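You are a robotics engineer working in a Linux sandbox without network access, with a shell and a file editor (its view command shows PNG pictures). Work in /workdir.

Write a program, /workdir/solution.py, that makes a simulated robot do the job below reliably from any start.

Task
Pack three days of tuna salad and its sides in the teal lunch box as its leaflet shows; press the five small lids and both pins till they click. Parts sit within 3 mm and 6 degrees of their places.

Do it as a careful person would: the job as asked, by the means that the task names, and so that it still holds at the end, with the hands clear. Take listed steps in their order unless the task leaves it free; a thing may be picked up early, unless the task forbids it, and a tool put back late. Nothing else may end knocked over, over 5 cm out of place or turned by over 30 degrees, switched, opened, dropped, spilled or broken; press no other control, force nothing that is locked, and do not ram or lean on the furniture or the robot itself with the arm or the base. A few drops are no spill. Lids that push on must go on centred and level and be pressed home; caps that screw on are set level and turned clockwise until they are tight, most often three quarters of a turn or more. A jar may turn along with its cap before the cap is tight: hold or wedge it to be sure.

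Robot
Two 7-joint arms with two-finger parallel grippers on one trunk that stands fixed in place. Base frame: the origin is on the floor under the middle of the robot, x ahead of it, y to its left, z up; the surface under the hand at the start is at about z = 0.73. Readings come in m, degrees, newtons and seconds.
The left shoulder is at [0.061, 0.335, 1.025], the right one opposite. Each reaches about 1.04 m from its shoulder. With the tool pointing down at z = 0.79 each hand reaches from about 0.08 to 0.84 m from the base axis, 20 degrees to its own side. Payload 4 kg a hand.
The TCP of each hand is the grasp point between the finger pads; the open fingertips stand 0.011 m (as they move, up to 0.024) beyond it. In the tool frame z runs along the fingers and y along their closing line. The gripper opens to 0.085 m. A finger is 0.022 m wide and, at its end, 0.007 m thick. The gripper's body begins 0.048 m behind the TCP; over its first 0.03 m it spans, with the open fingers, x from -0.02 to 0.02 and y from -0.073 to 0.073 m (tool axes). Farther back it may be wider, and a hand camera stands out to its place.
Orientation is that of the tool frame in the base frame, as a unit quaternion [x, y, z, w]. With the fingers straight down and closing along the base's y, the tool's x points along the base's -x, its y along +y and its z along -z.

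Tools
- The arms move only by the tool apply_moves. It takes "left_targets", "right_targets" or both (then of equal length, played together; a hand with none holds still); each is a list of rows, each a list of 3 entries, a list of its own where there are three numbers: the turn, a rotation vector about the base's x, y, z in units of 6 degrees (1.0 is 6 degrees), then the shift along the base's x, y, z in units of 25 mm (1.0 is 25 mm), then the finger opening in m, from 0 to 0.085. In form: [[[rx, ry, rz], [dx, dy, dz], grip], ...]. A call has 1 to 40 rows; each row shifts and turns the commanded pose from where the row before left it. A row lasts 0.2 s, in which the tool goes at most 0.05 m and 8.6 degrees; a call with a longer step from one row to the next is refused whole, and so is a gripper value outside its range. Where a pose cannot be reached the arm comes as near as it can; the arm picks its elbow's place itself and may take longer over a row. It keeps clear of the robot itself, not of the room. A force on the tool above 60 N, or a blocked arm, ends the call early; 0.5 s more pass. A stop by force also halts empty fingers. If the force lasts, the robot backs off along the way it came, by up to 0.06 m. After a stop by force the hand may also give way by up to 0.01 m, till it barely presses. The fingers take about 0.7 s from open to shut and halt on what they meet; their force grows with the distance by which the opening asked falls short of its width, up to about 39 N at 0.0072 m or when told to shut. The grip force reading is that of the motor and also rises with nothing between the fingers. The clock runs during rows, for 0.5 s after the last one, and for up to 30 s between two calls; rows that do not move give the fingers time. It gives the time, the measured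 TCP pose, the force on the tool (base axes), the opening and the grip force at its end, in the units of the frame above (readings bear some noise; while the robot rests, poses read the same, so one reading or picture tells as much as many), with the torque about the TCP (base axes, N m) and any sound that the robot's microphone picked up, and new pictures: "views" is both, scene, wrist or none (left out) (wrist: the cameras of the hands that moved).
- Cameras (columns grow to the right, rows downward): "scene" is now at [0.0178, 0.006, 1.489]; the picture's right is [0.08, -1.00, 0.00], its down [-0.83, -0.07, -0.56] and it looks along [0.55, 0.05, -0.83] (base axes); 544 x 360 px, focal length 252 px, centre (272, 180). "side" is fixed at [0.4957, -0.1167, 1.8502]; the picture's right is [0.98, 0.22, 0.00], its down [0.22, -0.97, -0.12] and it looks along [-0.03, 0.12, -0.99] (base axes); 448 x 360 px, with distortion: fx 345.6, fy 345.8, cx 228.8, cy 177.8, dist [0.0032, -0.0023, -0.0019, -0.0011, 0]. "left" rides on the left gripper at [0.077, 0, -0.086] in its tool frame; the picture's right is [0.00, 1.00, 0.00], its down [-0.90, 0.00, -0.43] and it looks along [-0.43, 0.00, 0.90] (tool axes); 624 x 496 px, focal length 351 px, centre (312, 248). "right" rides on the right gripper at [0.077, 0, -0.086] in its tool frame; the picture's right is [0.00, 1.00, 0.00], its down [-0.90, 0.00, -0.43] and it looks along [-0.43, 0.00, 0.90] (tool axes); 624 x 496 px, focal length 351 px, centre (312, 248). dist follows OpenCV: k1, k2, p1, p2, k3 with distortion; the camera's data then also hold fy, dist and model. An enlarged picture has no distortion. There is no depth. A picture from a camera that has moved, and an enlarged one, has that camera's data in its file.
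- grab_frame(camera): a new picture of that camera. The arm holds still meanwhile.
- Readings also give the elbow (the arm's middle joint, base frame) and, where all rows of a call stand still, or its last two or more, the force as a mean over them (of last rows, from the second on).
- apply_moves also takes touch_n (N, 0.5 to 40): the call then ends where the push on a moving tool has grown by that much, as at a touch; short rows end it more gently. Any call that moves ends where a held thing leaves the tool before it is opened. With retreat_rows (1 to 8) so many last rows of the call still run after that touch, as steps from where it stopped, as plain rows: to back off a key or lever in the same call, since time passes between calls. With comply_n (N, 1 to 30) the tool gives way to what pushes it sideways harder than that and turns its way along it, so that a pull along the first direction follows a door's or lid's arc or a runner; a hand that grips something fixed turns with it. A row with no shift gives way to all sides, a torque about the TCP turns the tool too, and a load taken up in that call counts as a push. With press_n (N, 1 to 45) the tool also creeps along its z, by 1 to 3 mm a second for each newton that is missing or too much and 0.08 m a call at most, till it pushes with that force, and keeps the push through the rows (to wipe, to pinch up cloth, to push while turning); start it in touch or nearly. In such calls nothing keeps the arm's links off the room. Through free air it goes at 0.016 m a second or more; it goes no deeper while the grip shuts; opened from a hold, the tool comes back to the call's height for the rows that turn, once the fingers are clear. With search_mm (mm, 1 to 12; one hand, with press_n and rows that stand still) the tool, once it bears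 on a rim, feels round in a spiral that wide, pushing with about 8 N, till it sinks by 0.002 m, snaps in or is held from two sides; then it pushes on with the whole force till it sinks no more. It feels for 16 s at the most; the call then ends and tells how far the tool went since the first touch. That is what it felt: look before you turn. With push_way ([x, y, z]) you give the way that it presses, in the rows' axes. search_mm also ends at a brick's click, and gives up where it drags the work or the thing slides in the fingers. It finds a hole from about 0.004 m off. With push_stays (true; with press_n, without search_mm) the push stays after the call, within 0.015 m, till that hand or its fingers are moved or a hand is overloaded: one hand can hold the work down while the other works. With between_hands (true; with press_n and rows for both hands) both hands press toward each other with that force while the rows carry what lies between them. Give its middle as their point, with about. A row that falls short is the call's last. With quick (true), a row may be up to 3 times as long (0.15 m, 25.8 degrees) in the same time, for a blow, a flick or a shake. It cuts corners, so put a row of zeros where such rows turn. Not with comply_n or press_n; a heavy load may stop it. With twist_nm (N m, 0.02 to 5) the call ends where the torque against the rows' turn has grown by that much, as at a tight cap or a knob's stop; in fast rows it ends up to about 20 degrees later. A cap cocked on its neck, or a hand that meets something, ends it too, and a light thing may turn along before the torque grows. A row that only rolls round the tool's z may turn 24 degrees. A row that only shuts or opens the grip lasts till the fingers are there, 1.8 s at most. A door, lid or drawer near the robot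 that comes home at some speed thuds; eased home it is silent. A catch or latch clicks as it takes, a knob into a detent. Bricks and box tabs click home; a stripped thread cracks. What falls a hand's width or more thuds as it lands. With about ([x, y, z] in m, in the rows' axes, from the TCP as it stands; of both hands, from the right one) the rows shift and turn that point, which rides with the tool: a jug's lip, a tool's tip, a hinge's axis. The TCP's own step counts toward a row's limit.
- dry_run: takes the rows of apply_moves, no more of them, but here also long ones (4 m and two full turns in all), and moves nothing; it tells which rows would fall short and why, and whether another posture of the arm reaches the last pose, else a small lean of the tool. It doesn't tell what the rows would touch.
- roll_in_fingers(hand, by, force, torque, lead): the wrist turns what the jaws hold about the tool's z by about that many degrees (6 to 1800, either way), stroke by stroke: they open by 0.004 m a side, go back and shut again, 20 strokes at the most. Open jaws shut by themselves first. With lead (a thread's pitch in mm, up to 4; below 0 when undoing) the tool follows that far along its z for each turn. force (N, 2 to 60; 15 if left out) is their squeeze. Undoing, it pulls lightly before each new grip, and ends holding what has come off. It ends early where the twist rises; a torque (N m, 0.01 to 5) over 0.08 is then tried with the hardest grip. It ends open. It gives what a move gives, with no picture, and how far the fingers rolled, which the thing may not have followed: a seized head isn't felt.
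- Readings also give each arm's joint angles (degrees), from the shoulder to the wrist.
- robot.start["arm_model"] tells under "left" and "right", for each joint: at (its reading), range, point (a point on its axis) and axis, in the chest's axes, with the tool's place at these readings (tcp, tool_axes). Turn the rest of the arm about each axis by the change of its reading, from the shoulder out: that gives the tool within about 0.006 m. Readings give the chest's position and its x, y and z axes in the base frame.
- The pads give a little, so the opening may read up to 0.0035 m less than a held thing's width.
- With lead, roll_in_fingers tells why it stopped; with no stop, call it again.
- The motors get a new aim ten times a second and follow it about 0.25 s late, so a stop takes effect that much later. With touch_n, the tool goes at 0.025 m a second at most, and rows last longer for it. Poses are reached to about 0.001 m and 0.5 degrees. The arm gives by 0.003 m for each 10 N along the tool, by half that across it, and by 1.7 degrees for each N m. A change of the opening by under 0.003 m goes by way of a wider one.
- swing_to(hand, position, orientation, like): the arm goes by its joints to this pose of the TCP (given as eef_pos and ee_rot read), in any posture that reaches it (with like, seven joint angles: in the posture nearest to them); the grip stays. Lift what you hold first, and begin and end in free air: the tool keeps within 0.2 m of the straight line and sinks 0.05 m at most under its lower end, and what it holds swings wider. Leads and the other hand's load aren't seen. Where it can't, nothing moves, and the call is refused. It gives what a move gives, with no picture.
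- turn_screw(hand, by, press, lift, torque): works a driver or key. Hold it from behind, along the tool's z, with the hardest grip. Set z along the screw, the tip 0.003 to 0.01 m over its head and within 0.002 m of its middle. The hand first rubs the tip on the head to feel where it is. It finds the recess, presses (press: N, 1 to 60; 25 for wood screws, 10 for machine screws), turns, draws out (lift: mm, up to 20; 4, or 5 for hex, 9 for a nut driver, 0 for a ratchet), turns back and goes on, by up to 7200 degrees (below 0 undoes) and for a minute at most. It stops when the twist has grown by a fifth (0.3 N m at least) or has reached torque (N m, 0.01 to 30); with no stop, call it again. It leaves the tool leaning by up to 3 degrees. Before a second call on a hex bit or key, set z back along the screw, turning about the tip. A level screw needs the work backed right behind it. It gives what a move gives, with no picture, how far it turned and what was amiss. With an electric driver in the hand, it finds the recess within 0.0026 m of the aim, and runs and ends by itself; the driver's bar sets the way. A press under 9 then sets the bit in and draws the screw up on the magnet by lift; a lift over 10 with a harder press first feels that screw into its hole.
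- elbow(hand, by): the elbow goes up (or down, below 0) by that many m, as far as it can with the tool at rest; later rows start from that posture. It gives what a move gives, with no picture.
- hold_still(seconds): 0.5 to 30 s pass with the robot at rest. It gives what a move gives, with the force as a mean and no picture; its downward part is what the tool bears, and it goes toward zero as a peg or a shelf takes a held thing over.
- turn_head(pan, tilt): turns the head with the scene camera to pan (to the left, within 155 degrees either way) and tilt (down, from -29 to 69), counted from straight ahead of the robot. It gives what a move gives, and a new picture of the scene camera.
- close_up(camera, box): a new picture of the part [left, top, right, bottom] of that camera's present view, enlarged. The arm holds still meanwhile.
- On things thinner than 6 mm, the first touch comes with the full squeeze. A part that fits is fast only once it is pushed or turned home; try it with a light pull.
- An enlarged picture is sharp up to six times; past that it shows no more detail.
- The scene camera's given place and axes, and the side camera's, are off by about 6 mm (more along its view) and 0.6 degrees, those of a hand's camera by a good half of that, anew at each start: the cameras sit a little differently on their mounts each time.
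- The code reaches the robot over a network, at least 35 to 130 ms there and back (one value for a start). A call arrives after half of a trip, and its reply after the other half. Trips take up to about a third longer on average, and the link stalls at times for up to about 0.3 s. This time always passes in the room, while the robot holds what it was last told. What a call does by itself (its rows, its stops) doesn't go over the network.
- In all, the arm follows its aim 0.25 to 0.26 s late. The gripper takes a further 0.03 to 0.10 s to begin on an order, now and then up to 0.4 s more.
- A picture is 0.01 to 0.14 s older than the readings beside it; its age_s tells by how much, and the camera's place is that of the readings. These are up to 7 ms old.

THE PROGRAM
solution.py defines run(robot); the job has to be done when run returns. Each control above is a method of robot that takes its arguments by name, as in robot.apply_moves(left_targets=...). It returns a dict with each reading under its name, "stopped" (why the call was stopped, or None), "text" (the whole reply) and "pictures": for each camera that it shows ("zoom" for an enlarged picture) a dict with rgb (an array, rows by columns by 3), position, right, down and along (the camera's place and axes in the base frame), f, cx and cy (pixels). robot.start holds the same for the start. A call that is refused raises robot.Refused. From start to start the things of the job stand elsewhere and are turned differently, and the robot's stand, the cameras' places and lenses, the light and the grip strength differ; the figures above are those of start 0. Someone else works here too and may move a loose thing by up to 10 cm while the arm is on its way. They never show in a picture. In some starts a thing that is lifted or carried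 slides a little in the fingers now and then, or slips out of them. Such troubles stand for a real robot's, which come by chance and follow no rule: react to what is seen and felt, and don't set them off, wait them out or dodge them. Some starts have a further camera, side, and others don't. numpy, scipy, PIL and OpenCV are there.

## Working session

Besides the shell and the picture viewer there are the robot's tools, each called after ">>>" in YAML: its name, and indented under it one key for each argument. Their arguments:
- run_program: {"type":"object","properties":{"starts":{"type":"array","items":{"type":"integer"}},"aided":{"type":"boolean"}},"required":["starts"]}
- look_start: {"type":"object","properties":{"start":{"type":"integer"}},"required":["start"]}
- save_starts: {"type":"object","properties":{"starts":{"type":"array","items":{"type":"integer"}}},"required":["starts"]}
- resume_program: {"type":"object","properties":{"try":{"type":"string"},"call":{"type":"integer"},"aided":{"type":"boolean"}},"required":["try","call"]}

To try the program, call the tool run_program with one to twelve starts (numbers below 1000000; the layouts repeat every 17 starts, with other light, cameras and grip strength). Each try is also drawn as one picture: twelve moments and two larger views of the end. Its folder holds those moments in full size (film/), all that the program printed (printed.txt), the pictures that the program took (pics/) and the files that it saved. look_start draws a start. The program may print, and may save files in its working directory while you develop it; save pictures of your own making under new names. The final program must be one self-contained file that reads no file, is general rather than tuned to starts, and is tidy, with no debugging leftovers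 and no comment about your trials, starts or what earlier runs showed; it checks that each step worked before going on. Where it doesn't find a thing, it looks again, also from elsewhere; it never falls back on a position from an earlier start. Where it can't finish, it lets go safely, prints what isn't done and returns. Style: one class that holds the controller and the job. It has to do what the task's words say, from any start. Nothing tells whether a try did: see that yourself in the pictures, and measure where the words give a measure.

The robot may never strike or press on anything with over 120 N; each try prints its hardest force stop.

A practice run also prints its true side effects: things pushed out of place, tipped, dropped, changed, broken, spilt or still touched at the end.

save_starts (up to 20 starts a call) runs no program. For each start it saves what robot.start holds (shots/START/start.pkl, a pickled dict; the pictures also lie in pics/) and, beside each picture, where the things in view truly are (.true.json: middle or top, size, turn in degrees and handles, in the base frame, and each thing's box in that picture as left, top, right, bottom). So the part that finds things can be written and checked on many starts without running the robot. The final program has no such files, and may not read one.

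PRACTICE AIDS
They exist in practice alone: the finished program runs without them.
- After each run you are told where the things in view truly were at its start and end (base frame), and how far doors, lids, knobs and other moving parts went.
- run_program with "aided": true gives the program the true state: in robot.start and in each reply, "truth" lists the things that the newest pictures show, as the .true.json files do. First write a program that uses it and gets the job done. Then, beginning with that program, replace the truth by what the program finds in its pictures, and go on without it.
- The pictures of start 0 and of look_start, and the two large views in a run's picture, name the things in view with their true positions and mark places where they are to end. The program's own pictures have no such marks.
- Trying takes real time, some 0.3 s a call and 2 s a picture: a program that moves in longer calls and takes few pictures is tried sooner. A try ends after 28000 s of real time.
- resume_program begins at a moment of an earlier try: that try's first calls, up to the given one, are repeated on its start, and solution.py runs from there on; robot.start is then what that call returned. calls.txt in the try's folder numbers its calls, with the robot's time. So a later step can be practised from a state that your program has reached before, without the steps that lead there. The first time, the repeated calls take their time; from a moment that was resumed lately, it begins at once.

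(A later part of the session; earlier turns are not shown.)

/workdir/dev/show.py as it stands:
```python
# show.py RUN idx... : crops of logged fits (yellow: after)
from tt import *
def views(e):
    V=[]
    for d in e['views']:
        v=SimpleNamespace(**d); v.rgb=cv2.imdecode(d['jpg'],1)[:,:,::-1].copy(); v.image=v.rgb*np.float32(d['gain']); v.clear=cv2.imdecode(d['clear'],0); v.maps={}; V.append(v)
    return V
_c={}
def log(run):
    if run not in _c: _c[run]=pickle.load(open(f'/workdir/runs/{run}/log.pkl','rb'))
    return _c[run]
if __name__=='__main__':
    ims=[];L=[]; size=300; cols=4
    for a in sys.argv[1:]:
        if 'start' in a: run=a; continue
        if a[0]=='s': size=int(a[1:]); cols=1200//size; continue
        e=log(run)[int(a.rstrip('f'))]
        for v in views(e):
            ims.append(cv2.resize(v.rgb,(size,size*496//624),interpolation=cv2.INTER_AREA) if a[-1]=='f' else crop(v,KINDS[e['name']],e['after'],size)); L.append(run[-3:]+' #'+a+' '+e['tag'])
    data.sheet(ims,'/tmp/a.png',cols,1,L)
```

```bash
cd /workdir; W=175 dev/lg runs/018_start1
```

```text
   SHORT travel 8.1mm 0.6deg left [0.65, 0.45, 1.02] h0 l15 at [0.65, 0.457, 1.016] h0 l15 strain 0.00 [-7.5, 31.5, 11.1, 71.4, -10.5, 63.6, 19.4] w 0.0852
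#0 identify 148s red lid [0.318, -0.164, 0.74] t32; tub [0.68, -0.066, 0.737] t16; box [0.552, 0.195, 0.742] t0; tier [0.574, 0.47, 0.742] t0; box lid [0.402, 0.47, 0.742] t0;
mapped 56.2 6686 (np.float64(0.73), np.float64(0.742))
STEP ice pack t=56 call 33
  plan ice pack left [0.438, 0.223, 0.792] h-90 l10 -> [0.589, 0.198, 0.797] h-90 l10 FINAL (0.1s) t=56
   #2 refit ice pack sure 0.44 like 0.56 d [-6.4, 3.5, -0.0] tilt 0.4 
!! Trying again: the ice pack isn't where it was.
#3 identify 1s ice pack [0.431, 0.282, 0.742] t0
  plan ice pack left [0.431, 0.282, 0.792] h-90 l0 -> [0.589, 0.195, 0.797] h-90 l0 FINAL (0.1s) t=120
   #4 refit ice pack sure 0.94 like 0.99 d [0.4, -0.0, 0.0] tilt 0.2 err [0.2, 0.4, -0.2]
    width 0.0243 34.2
    carry at 0.957
   #5 hold ice pack sure 0.89 d [-0.2, 0.0, 6.8] rot [0.2, -0.4, -0.0] err [0.3, 0.1, -0.3]
   #6 refit box sure 0.89 like 0.98 d [0.1, -0.5, -0.1] tilt 0.2 err [-0.2, 0.1, -0.4]
      call 62 row 8 (left hand): TOUCH F [-1.8, -0.7, -0.3]
    lower True [0.3, -0.3, -0.2] F [-1.8, -0.7, -0.3] clicked False
   #7 refit box sure 0.87 like 0.98 d [0.6, -0.2, 0.2] tilt 0.3 err [0.2, 0.0, -0.4]
   #8 refit ice pack sure 0.91 like 0.99 d [0.8, -0.6, 0.1] tilt 0.2 err [0.3, 0.2, -0.4]
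  done ice pack in box frame [38.1, -0.8, 4.9]
STEP tub t=146 call 65
  plan tub right [0.688, -0.066, 0.78] h0 l4 -> [0.53, 0.254, 0.791] h108 l20 FINAL (1.3s) t=146
   #9 refit tub sure 0.79 like 0.77 d [0.3, 0.1, -0.4] tilt 15.6 err [-0.1, 0.1, 0.4]
    width 0.0537 34.2
    carry at 0.897
   #10 hold tub sure 0.91 d [-0.2, 0.0, 0.1] rot [-0.2, -0.2, -0.0] err [-0.4, -0.1, 0.7]
   #11 refit box sure 0.92 like 0.95 d [0.1, 0.5, -0.1] tilt 0.3 err [0.5, 0.4, -0.4]
      call 76 row 7 (right hand): TOUCH F [0.4, 0.3, 0.2]
    lower True [-0.3, -0.1, 0.4] F [0.4, 0.3, 0.2] clicked False
   #12 refit box sure 0.87 like 0.95 d [-0.1, 0.1, 0.1] tilt 0.2 err [0.4, 0.2, -0.4]
   #13 refit tub sure 0.95 like 0.77 d [0.4, -1.3, -0.1] tilt 0.4 err [0.7, 0.1, 0.8]
  done tub in box frame [-23.6, 61.9, 5.3]
STEP tub t=180 call 79
  plan tub left [0.507, -0.158, 0.787] h-117 l0 -> [0.529, 0.195, 0.792] h-45 l0 FINAL (1.1s) t=180
   #14 refit tub sure 0.81 like 0.78 d [0.1, -0.6, 0.1] tilt 0.9 err [0.4, 0.3, 0.5]
    width 0.0535 34.1
    carry at 0.865
   #15 hold tub sure 0.75 d [1.0, -0.0, -0.3] rot [0.3, -1.1, -0.0] err [0.2, 0.3, 0.4]
   #16 refit box sure 0.85 like 0.95 d [-0.3, -0.3, -0.1] tilt 0.1 err [0.0, -0.1, -0.4]
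      call 90 row 7 (left hand): TOUCH F [0.4, 0.7, 1.3]
    lower True [1.3, -0.1, 0.2] F [0.4, 0.7, 1.3] clicked False
   #17 refit box sure 0.88 like 0.94 d [0.3, 0.1, 0.3] tilt 0.1 err [0.3, 0.1, -0.4]
   #18 refit tub sure 0.85 like 0.81 d [-0.6, -0.2, 0.1] tilt 0.6 err [-0.3, -0.2, 0.8]
  done tub in box frame [-23.6, -0.2, 5.3]
STEP tub t=215 call 93
  plan tub right [0.536, -0.27, 0.775] h-54 l0 -> [0.529, 0.132, 0.792] h126 l0 FINAL (1.5s) t=215
   #19 refit tub sure 0.80 like 0.89 d [-0.1, -0.0, 0.2] tilt 0.9 err [-0.3, 0.8, 0.5]
    width 0.053 34.0
    carry at 0.863
   #20 hold tub sure 0.86 d [0.4, 0.0, -0.4] rot [0.1, 0.7, 0.0] err [-0.1, -0.0, 0.6]
   #21 refit box sure 0.80 like 0.97 d [0.1, 0.3, 0.5] tilt 0.1 err [0.4, 0.4, -0.4]
      call 104 row 7 (right hand): TOUCH F [0.3, 0.7, 0.7]
    lower True [-0.8, -0.1, 1.0] F [0.3, 0.7, 0.7] clicked False
   #22 refit box sure 0.83 like 0.78 d [0.2, -0.6, 0.2] tilt 0.1 err [0.6, -0.1, -0.4]
   #23 refit tub sure 0.78 like 0.86 d [0.1, 0.0, -0.3] tilt 0.6 err [0.1, 0.1, 1.2]
  done tub in box frame [-24.7, -62.7, 5.7]
STEP orange lid t=248 call 107
  plan orange lid left [0.573, 0.002, 0.763] h-99 l0 -> [0.529, 0.257, 0.804] h-54 l0 FINAL (1.5s) t=248
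   #24 refit orange lid sure 0.90 like 0.97 d [-0.0, -0.6, -0.1] tilt 0.5 err [-0.0, -0.1, 0.0]
    width 0.0587 33.9
    carry at 0.841
   #25 hold orange lid sure 0.88 d [-0.4, -0.1, -0.7] rot [-0.1, 1.0, 0.0] err [0.4, -0.9, 0.6]
   #26 refit box sure 0.93 like 0.84 d [-0.4, -1.6, 0.1] tilt 0.1 err [0.2, -1.7, -0.4]
   #27 refit tub sure 0.75 like 0.75 d [-0.2, 1.8, -0.1] tilt 1.2 err [0.8, -0.5, 0.8]
      call 118 heard snap | row 8 (left hand): TOUCH F [0.3, -0.1, -0.2]
    lower True [-0.5, -0.2, 0.4] F [0.3, -0.1, -0.2] clicked True
  done orange lid in box frame [-23.3, 63.2, 40.3]
STEP orange lid t=278 call 120
  plan orange lid left [0.521, -0.08, 0.763] h-108 l0 -> [0.529, 0.193, 0.804] h45 l0 FINAL (1.5s) t=278
   #28 refit orange lid sure 0.88 like 0.98 d [-0.0, -0.5, 0.0] tilt 0.5 
    width 0.0587 33.9
    carry at 0.841
   #29 hold orange lid sure 0.91 d [0.5, -0.1, -0.8] rot [-0.3, 0.8, 0.0] 
   #30 refit box sure 0.88 like 0.96 d [-0.1, 1.6, 0.4] tilt 0.0 err [0.1, -0.1, -0.4]
   #31 refit tub sure 0.77 like 0.65 d [0.3, -0.0, 0.1] tilt 0.5 err [-0.4, -0.5, 0.8]
      call 130 heard snap | row 7 (left hand): TOUCH F [0.5, -0.2, -0.2]
    lower True [1.1, 0.6, 0.7] F [0.5, -0.2, -0.2] clicked True
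  done orange lid in box frame [-23.5, -0.4, 40.3]
STEP orange lid t=303 call 132
  plan orange lid left [0.419, -0.289, 0.752] h-90 l10 -> [0.526, 0.135, 0.805] h-54 l10 FINAL (1.5s) t=303
   #32 refit orange lid sure 0.90 like 0.98 d [-0.2, -0.4, -0.1] tilt 0.6 err [-0.5, -0.0, 0.0]
    width 0.0593 33.7
    carry at 0.843
   #33 hold orange lid sure 0.93 d [0.2, 0.0, -0.2] rot [-0.0, 1.0, 0.0] err [-0.2, -0.9, 0.9]
   #34 refit box sure 0.90 like 0.87 d [0.1, 0.5, -0.1] tilt 0.1 err [0.2, 0.4, -0.4]
   #35 refit tub sure 0.77 like 0.00 d [0.2, -0.6, -0.1] tilt 0.8 err [0.2, -0.3, 1.1]
      call 142 heard snap | row 8 (left hand): TOUCH F [0.0, -0.1, 0.0]
    lower True [-0.1, 0.4, -0.1] F [0.0, -0.1, 0.0] clicked True
  done orange lid in box frame [-24.2, -63.6, 40.6]
STEP tier t=328 call 144
   #36 refit box sure 0.82 like 0.95 d [0.2, -0.3, 0.0] tilt 0.1 err [0.3, 0.1, -0.4]
  plan tier left [0.505, 0.47, 0.788] h-90 l0 -> [0.483, 0.195, 0.84] h-90 l0 FINAL (0.2s) t=336
   #37 refit tier sure 0.90 like 0.99 d [-0.1, -0.0, 0.4] tilt 0.1 err [-0.2, 0.2, 0.2]
    width 0.0028 29.4
    carry at 0.971
   #38 hold tier sure 0.92 d [-0.1, 0.3, -0.4] rot [-0.8, 0.9, 0.0] err [-0.1, 0.2, -1.0]
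      call 158 row 6 (left hand): TOUCH F [-0.2, -0.2, -1.1]
      call 159 row 7 (left hand): TOUCH F [0.0, 0.6, 1.1]
    lower True [-0.6, -0.2, 0.3] F [0.0, 0.6, 1.1] clicked False
   #39 refit tier sure 0.93 like 0.99 d [0.2, -0.4, -0.3] tilt 0.1 err [-0.1, -0.4, 0.2]
  done tier in box frame [-0.4, -0.5, 52.0]
STEP mustard t=368 call 165
  plan mustard left [0.317, -0.231, 0.774] h-135 l0 -> [0.521, 0.26, 0.844] h54 l0 FINAL (1.2s) t=368
   #40 refit mustard sure 0.86 like 0.97 d [-0.1, -0.2, 0.0] tilt 0.3 err [-0.0, 0.0, 0.2]
    width 0.0358 33.6
    carry at 0.905
   #41 hold mustard sure 0.83 d [-3.3, 0.1, 2.0] rot [0.1, 3.3, 0.0] err [-1.1, -1.7, -1.8]
   #42 refit tier sure 0.85 like 0.94 d [0.2, -0.1, 0.0] tilt 0.0 err [0.1, -0.5, 0.3]
      call 175 row 6 (left hand): TOUCH F [-0.6, -0.1, 0.4]
    lower True [-0.1, -0.1, -1.3] F [-0.6, -0.1, 0.4] clicked False
   #43 refit tier sure 0.84 like 0.88 d [-0.3, -0.1, 0.0] tilt 0.1 err [-0.2, -0.6, 0.3]
   #44 refit mustard sure 0.87 like 0.98 d [-0.2, -0.2, 0.4] tilt 0.9 err [-0.3, -0.6, -0.6]
  done mustard in box frame [-31.4, 65.5, 57.1]
STEP mayonnaise t=397 call 178
  plan mayonnaise left [0.431, -0.133, 0.786] h-117 l0 -> [0.583, 0.261, 0.844] h54 l0 FINAL (1.2s) t=397
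   #45 refit mayonnaise sure 0.83 like 0.98 d [0.1, -0.2, 0.0] tilt 0.5 err [0.1, -0.0, 0.2]
    width 0.0356 33.7
    carry at 0.904
      call 184 row 26 (left hand): the held thing left the tool; the commanded pose is now the measured one | F [0.8, 0.1, 0.0]
   SHORT travel 32.3mm 12.8deg left [0.582, 0.259, 0.904] h54 l0 at [0.568, 0.23, 0.902] h41 l0 strain 0.00 [19.4, 35.8, 14.2, 84.5, -9.7, 60.8, -44.4] w 0.0002
!! Trying again: the mayonnaise slipped out of the fingers.
#46 identify 2s mayonnaise [0.545, 0.158, 0.8] t0
  plan mayonnaise left [0.545, 0.158, 0.844] h-90 l0 -> [0.583, 0.261, 0.844] h54 l0 FINAL (1.4s) t=436
   #47 refit mayonnaise sure 0.75 like 0.20 d [-0.1, -0.1, 0.0] tilt 0.7 err [0.2, -0.5, 0.4]
    width 0.0357 34.4
    carry at 0.905
   #48 hold mayonnaise sure 0.83 d [-0.0, -0.0, 0.5] rot [-0.1, -0.4, -0.0] err [0.2, 0.1, 0.1]
   #49 refit tier sure 0.76 like 0.93 d [-0.4, -0.6, -0.2] tilt 0.3 err [-0.7, -1.0, 0.1]
      call 210 row 6 (left hand): TOUCH F [0.3, -0.3, 0.4]
    lower True [-0.1, 0.8, -0.1] F [0.3, -0.3, 0.4] clicked False
   #50 refit tier sure 0.71 like 0.92 d [-0.1, 0.2, -0.1] tilt 0.2 err [-0.8, -0.7, 0.0]
   #51 refit mayonnaise sure 0.86 like 0.98 d [0.0, -0.2, 0.3] tilt 0.7 err [0.2, -0.0, 0.3]
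  done mayonnaise in box frame [30.8, 66.1, 58.3]
STEP red lid t=464 call 213
  plan red lid left [0.323, -0.087, 0.767] h-126 l0 -> [0.52, 0.26, 0.852] h54 l0 FINAL (1.1s) t=464
   #52 refit red lid sure 0.90 like 0.97 d [0.0, -0.6, -0.1] tilt 1.3 
    width 0.0417 33.3
    carry at 0.885
   #53 hold red lid sure 0.74 d [1.1, 0.1, -1.4] rot [0.7, -3.0, 0.0] 
   #54 refit tier sure 0.85 like 0.91 d [0.5, 0.1, 0.3] tilt 0.1 err [-0.3, -0.6, 0.3]
   #55 refit mustard sure 0.79 like 0.96 d [-0.1, -0.1, 0.0] tilt 0.6 err [-0.4, -0.5, -0.6]
      call 223 heard snap | row 7 (left hand): TOUCH F [1.7, -0.1, 0.5]
    lower True [1.8, -0.2, 2.0] F [1.7, -0.1, 0.5] clicked True
  done red lid in box frame [-31.4, 65.6, 85.6]
STEP red lid t=492 call 225
  plan red lid left [0.305, -0.164, 0.761] h-17 l32 -> [0.583, 0.261, 0.854] h54 l0 FINAL (1.3s) t=492
   #56 refit red lid sure 0.89 like 0.97 d [-0.0, 0.1, -0.1] tilt 32.2 
    width 0.0409 34.2
    carry at 0.887
   #57 hold red lid sure 0.93 d [0.8, -0.1, -1.1] rot [-0.2, -2.0, 0.0] 
   #58 refit tier sure 0.77 like 0.90 d [0.3, -0.1, -0.0] tilt 0.1 err [-0.0, -0.6, 0.3]
   #59 refit mayonnaise sure 0.82 like 0.47 d [-0.4, -0.2, 0.0] tilt 0.6 err [0.6, 0.2, 0.6]
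      call 235 heard snap | row 8 (left hand): TOUCH F [-0.4, -0.4, -0.5]
    lower True [1.6, 1.2, 0.4] F [-0.4, -0.4, -0.5] clicked True
  done red lid in box frame [30.4, 66.2, 86.8]
STEP onion t=515 call 237
  plan onion left [0.42, -0.049, 0.786] h-108 l0 -> [0.521, 0.128, 0.844] h-54 l0 FINAL (1.1s) t=515
   #60 refit onion sure 0.75 like 0.61 d [0.4, -0.0, -0.1] tilt 0.5 err [0.2, 0.3, 0.2]
    width 0.0356 33.9
    carry at 0.904
   #61 hold onion sure 0.81 d [0.1, -0.1, 0.9] rot [-0.1, -0.9, 0.0] err [-0.3, 0.2, -0.3]
   #62 refit tier sure 0.89 like 0.97 d [-0.3, 0.9, -0.0] tilt 0.0 err [-0.3, 0.3, 0.3]
      call 247 row 7 (left hand): TOUCH F [-0.1, 0.1, -0.1]
    lower True [0.1, 0.6, -0.7] F [-0.1, 0.1, -0.1] clicked False
   #63 refit tier sure 0.88 like 0.96 d [-0.1, -0.1, -0.1] tilt 0.1 err [-0.3, 0.2, 0.2]
   #64 refit onion sure 0.72 like 0.66 d [0.1, -0.6, 0.1] tilt 1.1 err [-0.2, 0.7, -0.3]
  done onion in box frame [-31.3, -66.0, 57.5]
STEP celery t=543 call 250
  plan celery left [0.679, -0.15, 0.773] h-54 l20 -> [0.58, 0.134, 0.843] h-54 l20 FINAL (0.9s) t=543
   #65 refit celery sure 0.88 like 0.95 d [-0.1, 0.0, 0.2] tilt 1.0 err [0.2, 0.3, 0.2]
    width 0.0354 33.4
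    carry at 0.903
   #66 hold celery sure 0.78 d [0.3, 0.0, 0.4] rot [0.3, -1.2, 0.0] err [-0.2, 0.7, 0.2]
   #67 refit tier sure 0.90 like 0.95 d [0.2, -0.3, -0.1] tilt 0.1 err [-0.2, -0.1, 0.1]
      call 260 row 6 (left hand): TOUCH F [-0.1, -0.2, 0.1]
    lower False [0.8, -0.7, 2.7] F [-0.1, -0.2, 0.1] clicked False
   #68 hold celery sure 0.79 d [0.2, 0.0, -0.1] rot [-0.1, -0.6, 0.0] err [-0.2, -0.1, 0.1]
   #69 refit tier sure 0.89 like 0.95 d [0.0, -0.2, 0.0] tilt 0.1 err [-0.2, -0.2, 0.2]
      call 265 row 7 (left hand): TOUCH F [0.4, -0.5, -0.6]
    lower True [-0.3, 0.6, 0.1] F [0.4, -0.5, -0.6] clicked False
   #70 refit tier sure 0.92 like 0.96 d [0.1, -0.2, 0.1] tilt 0.1 err [-0.1, -0.4, 0.2]
   #71 refit celery sure 0.88 like 0.97 d [0.3, -0.2, 0.2] tilt 0.6 err [0.1, 0.0, 0.5]
  done celery in box frame [30.7, -66.2, 58.2]
STEP divider t=579 call 268
  plan divider left [0.34, 0.225, 0.796] h90 l0 -> [0.552, 0.228, 0.849] h0 l0 FINAL (0.1s) t=579
   #72 refit divider sure 0.98 like 0.99 d [0.3, -0.5, 0.0] tilt 0.2 err [-0.0, -0.2, 0.4]
    width 0.003 28.7
    carry at 0.910
   #73 hold divider sure 0.98 d [0.3, -0.1, 0.8] rot [-0.2, -0.0, -0.1] err [-0.6, -0.7, -0.7]
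   #74 refit tier sure 0.82 like 0.96 d [-0.3, -0.3, 0.3] tilt 0.1 err [-0.5, -0.7, 0.5]
      call 278 row 24 (left hand): TOUCH F [3.2, 0.3, 1.0]
    lower True [-0.9, 0.1, -0.6] F [3.2, 0.3, 1.0] clicked False
   #75 refit tier sure 0.83 like 0.92 d [-0.1, 0.1, 0.1] tilt 0.1 err [-0.6, -0.5, 0.6]
   #76 refit divider sure 0.96 like 0.88 d [-0.5, -0.3, -0.1] tilt 0.3 err [-0.8, -0.7, -0.2]
  done divider in box frame [-1.6, 32.3, 57.2]
STEP divider t=605 call 281
  plan divider right [0.38, 0.222, 0.795] h90 l10 -> [0.548, 0.161, 0.849] h0 l10 FINAL (0.2s) t=605
   #77 refit divider sure 0.95 like 0.99 d [0.3, 0.1, -0.0] tilt 0.5 err [-0.6, 0.1, 0.7]
    width 0.0028 28.5
    carry at 0.909
   #78 hold divider sure 0.99 d [0.5, -0.1, 0.1] rot [0.1, 0.3, 0.0] err [1.6, 0.1, -0.1]
   #79 refit tier sure 0.93 like 0.92 d [0.3, 0.4, -0.1] tilt 0.1 err [-0.4, -0.1, 0.5]
      call 292 row 24 (right hand): TOUCH F [0.4, -1.2, 1.6]
    lower True [0.2, 0.3, 0.9] F [0.4, -1.2, 1.6] clicked False
   #80 refit tier sure 0.91 like 0.84 d [-0.5, -0.2, 0.1] tilt 0.0 err [-0.9, -0.3, 0.6]
   #81 refit divider sure 0.98 like 0.93 d [-0.2, -0.3, 0.0] tilt 0.2 err [0.6, -0.1, 1.5]
  done divider in box frame [0.1, -33.3, 58.8]
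STEP crackers t=635 call 295
  plan crackers left [0.382, 0.096, 0.793] h0 l0 -> [0.551, 0.195, 0.851] h0 l0 FINAL (0.1s) t=635
   #82 refit crackers sure 0.84 like 0.98 d [0.1, -0.6, -0.0] tilt 0.6 err [-0.2, 0.2, -0.5]
    width 0.0323 33.8
    carry at 0.929
   #83 hold crackers sure 0.97 d [-0.3, -0.0, -0.0] rot [0.1, 0.5, -0.0] err [-0.2, 0.0, -0.2]
   #84 refit tier sure 0.89 like 0.61 d [0.3, -0.1, -0.3] tilt 0.0 err [-0.6, -0.4, 0.3]
      call 306 row 5 (left hand): TOUCH F [0.2, 0.1, 1.2]
    lower True [1.2, -1.7, 0.2] F [0.2, 0.1, 1.2] clicked False
   #85 refit tier sure 0.88 like 0.59 d [-0.1, -0.2, 0.1] tilt 0.1 err [-0.7, -0.6, 0.3]
   #86 refit crackers sure 0.85 like 0.98 d [0.1, -0.5, -0.2] tilt 0.4 err [-0.4, 0.5, -0.4]
  done crackers in box frame [0.9, -2.4, 58.0]
STEP box lid t=664 call 309
   #87 refit tier sure 0.95 like 0.83 d [0.3, 0.1, -0.2] tilt 0.0 err [-0.5, -0.4, 0.2]
  plan box lid left [0.402, 0.47, 0.784] h-90 l0 -> [0.552, 0.195, 0.877] h-90 l0 FINAL (0.1s) t=670
   #88 refit box lid sure 0.90 like 0.95 d [-0.2, 0.3, 0.5] tilt 0.1 err [-0.1, 0.5, 0.2]
    width 0.0139 33.9
    carry at 0.952
   #89 hold box lid sure 0.89 d [0.6, -0.0, -0.5] rot [-0.1, 0.1, -0.1] err [-0.3, -0.5, -0.0]
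      call 323 row 7 (left hand): TOUCH F [0.4, 0.5, -0.8]
    lower True [-0.3, -1.0, 0.6] F [0.4, 0.5, -0.8] clicked False
   #90 refit box lid sure 0.88 like 0.98 d [0.1, 0.1, -0.1] tilt 0.1 err [0.3, -0.3, 0.6]
  done box lid in box frame [-0.7, -1.4, 93.4]
STEP pin t=700 call 329
  plan pin left [0.349, 0.03, 0.832] h9 l10 -> [0.552, 0.308, 0.873] h-90 l10 FINAL (1.4s) t=700
   #91 refit pin sure 0.58 like 0.80 d [-1.1, -0.1, -0.1] tilt 1.1 
    width 0.0155 34.1
    carry at 0.955
   #92 hold pin sure 0.74 d [-2.3, -0.0, 3.9] rot [-0.1, 0.3, -0.0] 
   #93 refit box lid sure 0.91 like 0.97 d [0.1, 0.1, -0.0] tilt 0.0 err [0.4, -0.2, 0.6]
      call 339 row 34 (left hand): TOUCH F [0.5, -0.5, -2.2]
      call 340 heard snap | row 11 (left hand): TOUCH F [-1.6, 0.6, 0.7]
    lower True [1.1, 1.5, -2.6] F [-1.6, 0.6, 0.7] clicked True
  done pin in box frame [0.0, 109.1, 44.0]
STEP pin t=731 call 342
  plan pin left [0.352, -0.02, 0.831] h-117 l0 -> [0.552, 0.086, 0.873] h-0 l0 FINAL (1.4s) t=731
   #94 refit pin sure 0.69 like 0.25 d [1.4, 1.0, -0.1] tilt 1.9 
    width 0.0161 33.7
    carry at 0.956
   #95 hold pin sure 0.78 d [-2.6, 0.0, 3.2] rot [0.1, 0.3, -0.0] 
   #96 refit box lid sure 0.85 like 0.90 d [-0.0, 0.3, -0.6] tilt 0.2 err [-0.6, 0.2, 0.0]
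      call 352 row 7 (left hand): TOUCH F [-0.4, 0.1, 1.0]
    lower False [1.2, 0.5, 37.9] F [-0.3, -0.9, 0.4] clicked False
   #97 hold pin sure 0.79 d [0.5, -0.0, 0.7] rot [-0.3, -2.3, 0.0] 
   #98 refit box lid sure 0.86 like 0.90 d [-0.4, 0.8, -0.1] tilt 0.2 err [-0.9, 0.1, -0.1]
      call 358 row 31 (left hand): TOUCH F [-0.6, -0.4, -0.5]
      call 359 heard snap |  | F [-6.7, 1.2, 15.7]
    lower True [1.4, -1.6, -2.2] F [-6.7, 1.2, 15.7] clicked True
  done pin in box frame [0.0, -109.1, 44.0]
!! The lunch box is packed and pinned shut.
END t=776 pictures 95 cpu 107
```

```bash
cd /workdir; W=175 dev/lg runs/018_start8 | awk '/STEP divider/{f=1} f' | head -75
```

```text
STEP divider t=758 call 331
  plan divider left [0.469, 0.137, 0.795] h90 l0 -> [0.678, 0.161, 0.849] h3 l0 FINAL (0.1s) t=758
   #90 refit divider sure 0.98 like 0.96 d [0.3, -0.7, -0.1] tilt 0.4 err [-0.2, -0.9, 0.3]
    width 0.003 15.6
    carry at 0.945
   #91 hold divider sure 0.97 d [0.4, 0.0, 9.3] rot [0.1, 0.6, 0.0] err [-1.1, -0.3, -10.2]
   #92 refit tier sure 0.87 like 0.95 d [-0.7, -0.2, 0.0] tilt 0.1 err [-0.3, -0.6, -0.1]
    lower True [-0.7, 0.4, -3.3] F [-0.2, -0.2, -0.3] clicked False
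   #93 refit tier sure 0.87 like 0.91 d [-0.1, 0.1, 0.0] tilt 0.1 err [-0.5, -0.4, -0.1]
   #94 refit divider sure 0.97 like 0.98 d [-0.6, -0.2, 0.0] tilt 0.6 err [-1.0, 0.4, -3.5]
   #95 refit divider sure 0.65 like 0.47 d [-0.9, -0.8, 0.9] tilt 1.0 err [-2.0, -0.9, -2.5]
   #96 refit tier sure 0.88 like 0.93 d [0.7, 0.1, -0.0] tilt 0.4 err [0.1, -0.5, -0.1]
  plan divider left [0.675, 0.159, 0.847] h3 l0 -> [0.677, 0.16, 0.849] h3 l0 FINAL (0.1s) t=794
   #97 refit divider sure 0.97 like 0.95 d [0.6, 1.2, 0.0] tilt 0.8 err [-1.8, 0.4, -2.5]
    width 0.0027 16.3
    carry at 0.910
   #98 hold divider sure 0.99 d [1.1, -0.1, -0.0] rot [0.0, 0.0, 0.0] err [-0.7, 0.3, -3.1]
   #99 refit tier sure 0.88 like 0.96 d [-0.2, -0.1, 0.4] tilt 0.1 err [-0.2, 0.4, 0.2]
    lower True [-0.2, 0.3, -2.5] F [0.2, -0.4, 2.0] clicked False
   #100 refit tier sure 0.82 like 0.86 d [1.4, -0.1, 0.3] tilt 0.7 err [1.2, -0.1, 0.5]
   #101 refit divider sure 0.95 like 0.88 d [-0.9, -0.3, 0.1] tilt 1.0 err [-1.5, -0.5, -2.2]
   #102 refit divider sure 0.67 like 0.71 d [2.6, -0.3, 0.8] tilt 2.3 err [2.2, -0.8, -1.4]
   #103 refit divider sure 0.96 like 0.88 d [1.6, 1.5, 0.0] tilt 0.2 err [3.8, 0.7, -1.4]
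   #104 refit tier sure 0.85 like 0.92 d [-0.9, 0.9, -0.8] tilt 0.3 err [0.3, 0.6, -0.3]
  plan divider left [0.682, 0.162, 0.848] h3 l0 -> [0.678, 0.161, 0.849] h3 l0 FINAL (0.1s) t=821
   #105 refit divider sure 0.90 like 0.95 d [1.7, -0.9, 0.0] tilt 0.6 err [5.1, -0.2, -1.3]
    width 0.003 15.4
    carry at 0.910
   #106 hold divider sure 0.92 d [0.5, -0.1, 0.6] rot [-0.2, -0.7, -0.1] err [6.0, 0.4, -2.0]
   #107 refit tier sure 0.89 like 0.95 d [-0.2, 0.1, 0.2] tilt 0.1 err [-0.9, -0.3, -0.1]
      call 377 row 6 (left hand): TOUCH F [-0.1, 0.6, -0.7]
    lower False [-0.1, 0.1, 39.0] F [-0.1, 0.6, -0.7] clicked False
   #108 hold divider sure 0.91 d [0.7, -0.1, 0.4] rot [-0.1, -1.1, 0.1] err [6.3, 0.7, -3.3]
   #109 refit tier sure 0.89 like 0.95 d [0.1, -0.1, -0.2] tilt 0.1 err [-0.9, -0.4, -0.2]
      call 382 row 6 (left hand): TOUCH F [-0.9, -0.4, -0.3]
    lower False [0.6, 0.6, 39.1] F [-0.9, -0.4, -0.3] clicked False
   #110 hold divider sure 0.91 d [-0.5, 0.0, 4.8] rot [-0.1, -0.8, -0.0] err [5.0, -0.4, -8.0]
   #111 refit tier sure 0.87 like 0.95 d [-0.1, -0.1, 0.3] tilt 0.1 err [-1.0, -0.5, 0.0]
      call 387 row 9 (left hand): TOUCH F [1.0, -0.5, -0.3]
    lower False [1.3, 0.6, 24.9] F [2.9, 0.1, 4.7] clicked False
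   #112 hold divider sure 0.92 d [-1.5, -0.0, 0.2] rot [-0.0, 0.4, -0.1] err [5.1, 0.6, -9.0]
   #113 refit tier sure 0.89 like 0.94 d [0.4, -0.2, -0.0] tilt 0.1 err [-0.7, -0.7, -0.0]
      call 393 row 13 (left hand): TOUCH F [0.5, 0.5, 0.4]
    lower False [1.3, -0.5, 14.4] F [2.6, 0.3, 3.8] clicked False
   #114 hold divider sure 0.95 d [-0.4, 0.1, 5.0] rot [-0.1, 0.1, -0.1] err [5.5, 0.5, -15.6]
   #115 refit tier sure 0.89 like 0.94 d [-0.0, 0.0, 0.0] tilt 0.1 err [0.2, -0.6, -0.0]
      call 399 row 22 (left hand): TOUCH F [0.3, 0.1, 0.8]
    lower False [0.8, -1.0, 3.7] F [-0.6, 1.2, 9.3] clicked False
   #116 hold divider sure 0.90 d [0.6, -0.2, 0.2] rot [-0.5, -0.9, 0.0] err [6.0, -0.0, -17.0]
   #117 refit tier sure 0.89 like 0.95 d [-0.1, 0.2, -0.1] tilt 0.1 err [0.0, -0.4, -0.2]
      call 405 row 22 (left hand): TOUCH F [0.2, 0.5, 1.0]
      call 406 row 7 (left hand): TOUCH F [-0.1, -0.3, 0.7]
    lower False [1.0, 0.6, 3.5] F [-0.1, -0.3, 0.7] clicked False
   #118 hold divider sure 0.95 d [-0.5, 0.2, -0.0] rot [0.4, -1.8, -0.1] err [4.9, 0.5, -17.2]
   #119 refit tier sure 0.88 like 0.96 d [0.4, -0.1, 0.2] tilt 0.1 err [-0.6, 0.5, 0.1]
      call 411 row 17 (left hand): TOUCH F [-2.2, -0.6, 1.3]
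    lower False [-0.2, -0.7, 3.9] F [-0.5, -1.7, 2.2] clicked False
   #120 hold divider sure 0.96 d [-2.5, 0.1, 3.7] rot [-0.0, -2.5, 0.1] err [1.4, -0.5, -21.2]
   #121 refit tier sure 0.89 like 0.95 d [-0.1, 0.7, -0.0] tilt 0.1 err [-0.7, 0.3, 0.0]
      call 417 row 22 (left hand): TOUCH F [0.7, 1.0, 0.2]
    lower True [1.9, 1.1, -1.5] F [-2.3, 1.9, 8.9] clicked False
   #122 refit tier sure 0.92 like 0.91 d [0.1, 0.0, -0.1] tilt 0.1 err [-0.7, 0.3, -0.1]
   #123 refit divider sure 0.83 like 0.55 d [-2.2, 0.5, 0.1] tilt 1.8 err [1.0, 1.0, -21.3]
  done divider in box frame [-1.6, 32.3, 56.4]
STEP divider t=913 call 421
  plan divider right [0.429, 0.13, 0.794] h90 l20 -> [0.675, 0.095, 0.848] h3 l20 FINAL (0.2s) t=913
   #124 refit divider sure 0.95 like 0.86 d [-0.7, -0.3, 0.0] tilt 0.3 err [0.1, -0.8, 0.4]
    width 0.0034 16.1
    carry at 0.943
   #125 hold divider sure 0.94 d [-0.1, -0.1, 0.0] rot [0.7, -0.2, 0.4] err [-0.5, 0.4, 0.0]
   #126 refit tier sure 0.93 like 0.92 d [0.2, 0.2, 0.3] tilt 0.0 err [-0.5, 0.5, 0.2]
      call 432 row 5 (right hand): TOUCH F [-0.2, -0.4, 0.2]
    lower False [0.6, 0.5, 26.5] F [-2.1, -1.2, 0.5] clicked False
   #127 hold divider sure 0.99 d [0.2, -0.0, 0.5] rot [0.1, -0.5, -0.0] err [0.3, 0.6, -0.5]
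   #128 refit tier sure 0.93 like 0.93 d [-0.1, 0.2, 0.2] tilt 0.1 err [-0.6, 0.6, 0.4]
```

```bash
cd /workdir; W=175 dev/lg runs/018_start13 | awk '/STEP divider/{f=1} f' | head -70; W=175 dev/lg runs/018_start13 | grep -B8 -A8 "!!" | head -70
```

```text
STEP divider t=566 call 274
  plan divider left [0.379, 0.326, 0.795] h-90 l0 -> [0.55, 0.326, 0.849] h0 l0 FINAL (0.1s) t=566
   #74 refit divider sure 0.94 like 0.99 d [0.1, -2.6, -0.1] tilt 0.6 err [0.1, 0.1, 0.2]
   #75 refit divider sure 0.96 like 0.99 d [0.2, -0.2, -0.0] tilt 0.5 err [0.1, -0.0, 0.1]
    width 0.0027 15.9
    carry at 0.913
   #76 hold divider sure 0.94 d [1.7, -0.3, 9.5] rot [0.4, 1.0, -0.1] err [2.0, 0.5, -10.1]
   #77 refit tier sure 0.86 like 0.94 d [-0.2, -0.6, 0.3] tilt 0.1 err [0.0, -0.2, 0.3]
      call 285 row 11 (left hand): TOUCH F [0.8, 0.3, -0.5]
    lower False [1.5, 0.5, 15.8] F [3.3, 0.3, 0.8] clicked False
   #78 hold divider sure 0.95 d [-0.3, -0.0, -0.4] rot [-0.0, 2.9, 0.1] err [3.2, 0.1, -9.4]
   #79 refit tier sure 0.88 like 0.95 d [-0.1, 0.0, -0.0] tilt 0.1 err [-0.1, -0.1, 0.2]
      call 291 row 11 (left hand): TOUCH F [1.6, 0.6, 1.2]
    lower False [2.5, -0.3, 17.9] F [5.5, 0.6, 3.8] clicked False
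   #80 hold divider sure 0.90 d [-1.4, -0.1, -0.4] rot [-0.2, -1.1, 0.3] err [1.0, 0.2, -9.7]
   #81 refit tier sure 0.89 like 0.96 d [-0.3, -0.2, -0.2] tilt 0.1 err [-0.5, -0.4, 0.1]
      call 297 row 16 (left hand): TOUCH F [1.0, 0.7, -0.1]
      call 298 row 7 (left hand): TOUCH F [1.3, 0.4, 0.3]
    lower False [1.4, 0.0, 17.4] F [1.3, 0.4, 0.3] clicked False
   #82 hold divider sure 0.95 d [-0.1, -0.0, 4.4] rot [-0.1, -1.1, -0.1] err [0.1, 0.6, -14.6]
   #83 refit tier sure 0.87 like 0.95 d [-0.1, -0.0, 0.1] tilt 0.1 err [-0.7, -0.4, 0.1]
      call 303 row 20 (left hand): TOUCH F [0.4, -0.2, -0.9]
      call 304 row 7 (left hand): TOUCH F [-0.8, -0.5, 0.3]
    lower False [1.1, 0.3, 4.4] F [-0.8, -0.5, 0.3] clicked False
   #84 hold divider sure 0.90 d [-0.9, 0.2, -4.5] rot [0.1, 0.6, 0.2] err [1.5, 0.0, -11.0]
   #85 refit tier sure 0.87 like 0.95 d [0.4, 0.0, 0.1] tilt 0.1 err [-0.3, -0.4, 0.2]
      call 309 row 21 (left hand): TOUCH F [-0.3, 0.3, 0.2]
      call 310 row 5 (left hand): TOUCH F [0.0, -0.3, 0.9]
    lower False [-0.4, -0.5, 8.7] F [0.0, -0.3, 0.9] clicked False
   #86 hold divider sure 0.93 d [-0.7, 0.2, -3.7] rot [0.6, -0.8, 0.0] err [0.6, 0.5, -7.5]
   #87 refit tier sure 0.85 like 0.94 d [0.2, 0.1, -0.1] tilt 0.1 err [-0.1, -0.3, 0.1]
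      call 315 row 10 (left hand): TOUCH F [-1.0, 1.3, -0.4]
    lower False [-0.8, 0.5, 16.3] F [-2.2, 2.0, 1.1] clicked False
   #88 hold divider sure 0.95 d [-0.2, 0.1, 0.5] rot [0.1, 0.6, -0.0] err [0.6, 0.4, -7.5]
   #89 refit tier sure 0.86 like 0.94 d [0.3, -0.3, -0.1] tilt 0.1 err [0.1, 0.5, 0.1]
      call 321 row 7 (left hand): TOUCH F [-1.4, -0.7, 1.2]
    lower False [-0.8, -0.4, 23.0] F [-0.3, -0.5, -0.8] clicked False
   #90 hold divider sure 0.95 d [-0.7, -0.0, 0.4] rot [0.0, 0.5, 0.1] err [0.4, 0.4, -8.5]
   #91 refit tier sure 0.88 like 0.93 d [0.3, 0.3, 0.2] tilt 0.1 err [-0.6, -0.2, 0.3]
      call 327 row 13 (left hand): TOUCH F [-1.1, -0.2, 1.4]
    lower False [-0.8, 1.3, 13.3] F [0.7, 1.2, 0.4] clicked False
   #92 hold divider sure 0.95 d [-0.8, 0.0, 0.9] rot [0.1, 0.8, -0.1] err [-0.8, 0.9, -9.0]
   #93 refit tier sure 0.88 like 0.96 d [0.6, -0.1, -0.0] tilt 0.1 err [-0.1, -0.3, 0.2]
      call 333 row 6 (left hand): TOUCH F [-2.6, -0.4, 1.1]
    lower False [-1.7, -0.6, 25.0] F [-5.0, 0.6, 3.9] clicked False
   #94 hold divider sure 0.96 d [-0.4, -0.0, 0.1] rot [-0.1, 0.8, 0.0] err [-1.0, 0.3, -9.1]
   #95 refit tier sure 0.87 like 0.96 d [0.4, -0.1, 0.0] tilt 0.1 err [0.2, -0.4, 0.3]
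      call 339 row 15 (left hand): TOUCH F [-0.9, -0.7, -0.1]
      call 340 row 7 (left hand): TOUCH F [-1.7, -2.3, 0.7]
    lower False [-0.5, -0.8, 12.2] F [-1.7, -2.3, 0.7] clicked False
   #96 hold divider sure 0.96 d [-0.5, -0.0, 0.3] rot [0.1, 0.5, 0.1] err [-0.9, 0.3, -9.2]
!! Trying again: the divider doesn't go into its place.
  plan divider left [0.554, 0.327, 0.915] h1 l4 -> [0.556, 0.326, 0.855] h1 l5 FINAL (0.1s) t=685
    carry at 0.916
   #97 hold divider sure 0.95 d [-0.3, -0.0, 0.5] rot [-0.0, 0.5, -0.0] err [-0.7, 0.9, -10.2]
   #98 refit tier sure 0.88 like 0.97 d [-0.0, 0.8, 0.1] tilt 0.1 err [0.2, 0.4, 0.3]
      call 347 row 16 (left hand): TOUCH F [-1.7, 0.2, 1.0]
    lower False [-2.8, 0.3, 10.4] F [-6.4, -0.4, 5.2] clicked False
   #99 hold divider sure 0.95 d [-0.6, 0.0, 0.5] rot [-0.0, 0.5, -0.1] err [-1.5, 0.7, -10.9]
   #100 refit tier sure 0.87 like 0.96 d [0.4, 0.0, 0.1] tilt 0.1 err [-0.5, 0.4, 0.4]
      call 353 row 15 (left hand): TOUCH F [-2.3, 1.1, 0.9]
    lower False [-3.4, 0.3, 9.1] F [-7.6, 0.0, 6.0] clicked False
   #101 hold divider sure 0.94 d [-0.9, 0.0, 0.5] rot [-0.0, 0.8, -0.1] err [-1.5, 0.2, -11.4]
   #102 refit tier sure 0.88 like 0.93 d [0.2, -0.3, -0.3] tilt 0.1 err [-0.4, 0.1, 0.1]
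      call 359 row 11 (left hand): TOUCH F [-1.6, 1.4, 0.5]
    lower False [-0.4, -0.1, 16.9] F [-4.6, 1.0, 3.1] clicked False
   #103 hold divider sure 0.92 d [-0.7, 0.0, 0.6] rot [-0.1, 0.7, -0.1] err [-2.0, 0.4, -11.7]
   #104 refit tier sure 0.88 like 0.95 d [-0.0, -0.3, 0.1] tilt 0.1 err [-0.5, -0.2, 0.2]
      call 365 row 16 (left hand): TOUCH F [-2.4, 1.8, 0.7]
    lower False [-2.5, -0.7, 7.8] F [-6.5, 1.6, 8.0] clicked False
  done ice pack in box frame [37.4, -0.4, 4.4]
STEP tub t=110 call 47
  plan tub left [0.567, 0.041, 0.787] h-99 l0 -> [0.527, 0.356, 0.792] h-54 l0 FINAL (1.2s) t=110
   #7 refit tub sure 0.84 like 0.80 d [-0.0, -0.3, -0.2] tilt 1.0 err [0.8, -0.2, 0.5]
    width 0.0533 20.6
    carry at 0.865
      call 53 row 8 (left hand): the held thing left the tool; the commanded pose is now the measured one | F [2.4, 3.2, -0.6]
   SHORT travel 203.6mm 28.8deg left [0.527, 0.356, 0.864] h-54 l0 at [0.552, 0.154, 0.861] h-82 l0 strain 0.00 [15.5, 39.4, -7.2, 85.9, 6.1, 54.9, 57.9] w 0.0003
!! Trying again: the tub slipped out of the fingers.
   SHORT travel 8.6mm 0.8deg left [0.55, 0.6, 1.02] h90 l0 at [0.548, 0.592, 1.02] h89 l1 strain 0.00 [-9.5, 37.3, 37.8, 63.9, -21.7, 84.8, -46.3] w 0.0848
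#8 identify 1s tub [0.564, 0.04, 0.742] t0
  plan tub left [0.564, 0.04, 0.787] h-99 l0 -> [0.527, 0.356, 0.792] h-54 l0 FINAL (1.7s) t=144
   #9 refit tub sure 0.84 like 0.83 d [-0.2, 0.2, -0.1] tilt 0.8 err [0.5, 0.8, 0.5]
    width 0.0532 21.0
    carry at 0.864
   #10 hold tub sure 0.80 d [-1.2, 0.0, 0.2] rot [0.3, 1.1, 0.0] err [-0.5, -0.2, 0.4]
   #11 refit box sure 0.91 like 0.98 d [0.1, 0.4, 0.1] tilt 0.1 err [0.3, -0.3, -0.4]
--
      call 144 heard snap | row 7 (left hand): TOUCH F [-0.2, -0.3, 1.0]
    lower True [-0.1, 0.2, 0.3] F [-0.2, -0.3, 1.0] clicked True
  done orange lid in box frame [-23.2, -62.6, 40.1]
STEP tier t=313 call 146
   #36 refit box sure 0.89 like 0.91 d [-0.1, -0.4, -0.1] tilt 0.0 err [-0.5, 0.1, -0.4]
  plan tier left [0.503, 0.568, 0.788] h90 l0 -> [0.481, 0.293, 0.84] h90 l0 FINAL (0.2s) t=318
   #37 refit tier sure 0.93 like 0.99 d [0.1, 0.0, 0.1] tilt 0.2 err [-0.1, -0.5, 0.2]
      call 154 row 3 (left hand): TOUCH F [-1.0, 0.1, 1.9]
!! Trying again: the fingers didn't get hold of the tier.
   #38 refit box sure 0.86 like 0.94 d [0.1, 0.2, -0.1] tilt 0.1 err [-0.4, 0.1, -0.4]
  plan tier left [0.503, 0.568, 0.788] h-90 l0 -> [0.482, 0.293, 0.84] h-90 l0 FINAL (0.2s) t=335
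   #39 refit tier sure 0.42 like 0.65 d [10.1, 0.8, 0.2] tilt 0.2 
!! Trying again: the tier isn't where it was.
#40 identify 6s tier [0.585, 0.597, 0.742] t0
   #41 refit box sure 0.90 like 0.96 d [0.2, -0.2, -0.1] tilt 0.0 err [-0.2, -0.1, -0.4]
  plan tier left [0.654, 0.597, 0.788] h90 l0 -> [0.62, 0.293, 0.84] h90 l0 FINAL (0.1s) t=375
   #42 refit tier sure 0.82 like 0.74 d [2.1, -1.7, -0.2] tilt 0.2 err [1.8, -1.0, 0.2]
   #43 refit tier sure 0.81 like 0.64 d [-0.1, 1.0, 0.1] tilt 0.1 err [1.8, -0.0, 0.2]
    width 0.0034 16.2
    carry at 0.947
   #44 hold tier sure 0.90 d [0.0, 0.2, -0.9] rot [-1.1, 0.5, -0.1] err [-0.0, -0.3, 0.2]
--
      call 333 row 6 (left hand): TOUCH F [-2.6, -0.4, 1.1]
    lower False [-1.7, -0.6, 25.0] F [-5.0, 0.6, 3.9] clicked False
   #94 hold divider sure 0.96 d [-0.4, -0.0, 0.1] rot [-0.1, 0.8, 0.0] err [-1.0, 0.3, -9.1]
   #95 refit tier sure 0.87 like 0.96 d [0.4, -0.1, 0.0] tilt 0.1 err [0.2, -0.4, 0.3]
      call 339 row 15 (left hand): TOUCH F [-0.9, -0.7, -0.1]
      call 340 row 7 (left hand): TOUCH F [-1.7, -2.3, 0.7]
    lower False [-0.5, -0.8, 12.2] F [-1.7, -2.3, 0.7] clicked False
   #96 hold divider sure 0.96 d [-0.5, -0.0, 0.3] rot [0.1, 0.5, 0.1] err [-0.9, 0.3, -9.2]
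!! Trying again: the divider doesn't go into its place.
  plan divider left [0.554, 0.327, 0.915] h1 l4 -> [0.556, 0.326, 0.855] h1 l5 FINAL (0.1s) t=685
    carry at 0.916
   #97 hold divider sure 0.95 d [-0.3, -0.0, 0.5] rot [-0.0, 0.5, -0.0] err [-0.7, 0.9, -10.2]
   #98 refit tier sure 0.88 like 0.97 d [-0.0, 0.8, 0.1] tilt 0.1 err [0.2, 0.4, 0.3]
      call 347 row 16 (left hand): TOUCH F [-1.7, 0.2, 1.0]
    lower False [-2.8, 0.3, 10.4] F [-6.4, -0.4, 5.2] clicked False
   #99 hold divider sure 0.95 d [-0.6, 0.0, 0.5] rot [-0.0, 0.5, -0.1] err [-1.5, 0.7, -10.9]
   #100 refit tier sure 0.87 like 0.96 d [0.4, 0.0, 0.1] tilt 0.1 err [-0.5, 0.4, 0.4]
--
      call 395 row 4 (left hand): TOUCH F [-2.8, -0.6, -0.5]
    lower False [-1.7, 0.2, 39.7] F [-2.8, -0.6, -0.5] clicked False
   #115 hold divider sure 0.94 d [0.6, -0.1, 4.9] rot [-0.1, 1.5, -0.0] err [-2.5, 0.7, -17.8]
   #116 refit tier sure 0.89 like 0.93 d [0.3, -0.1, 0.1] tilt 0.1 err [-0.3, 0.6, 0.2]
      call 400 row 19 (left hand): TOUCH F [-2.5, -0.9, 0.9]
      call 401 row 7 (left hand): TOUCH F [-2.7, -0.7, 0.8]
    lower False [-2.7, -1.4, 3.6] F [-2.7, -0.7, 0.8] clicked False
   #117 hold divider sure 0.93 d [-1.3, 0.1, -4.7] rot [0.0, -1.1, -0.1] err [-3.9, 0.3, -12.3]
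!! Trying again: the divider doesn't go into its place.
  plan divider left [0.561, 0.326, 0.922] h0 l11 -> [0.563, 0.326, 0.857] h0 l10 FINAL (0.3s) t=789
    carry at 0.918
   #118 hold divider sure 0.96 d [1.0, -0.1, 3.9] rot [0.0, 3.3, 0.2] err [-1.8, 1.1, -16.9]
```

```bash
cd /workdir/dev; python3 show.py 018_start13 s600 76f 76 018_start8 94f 95f
```

```text
(no output)
```

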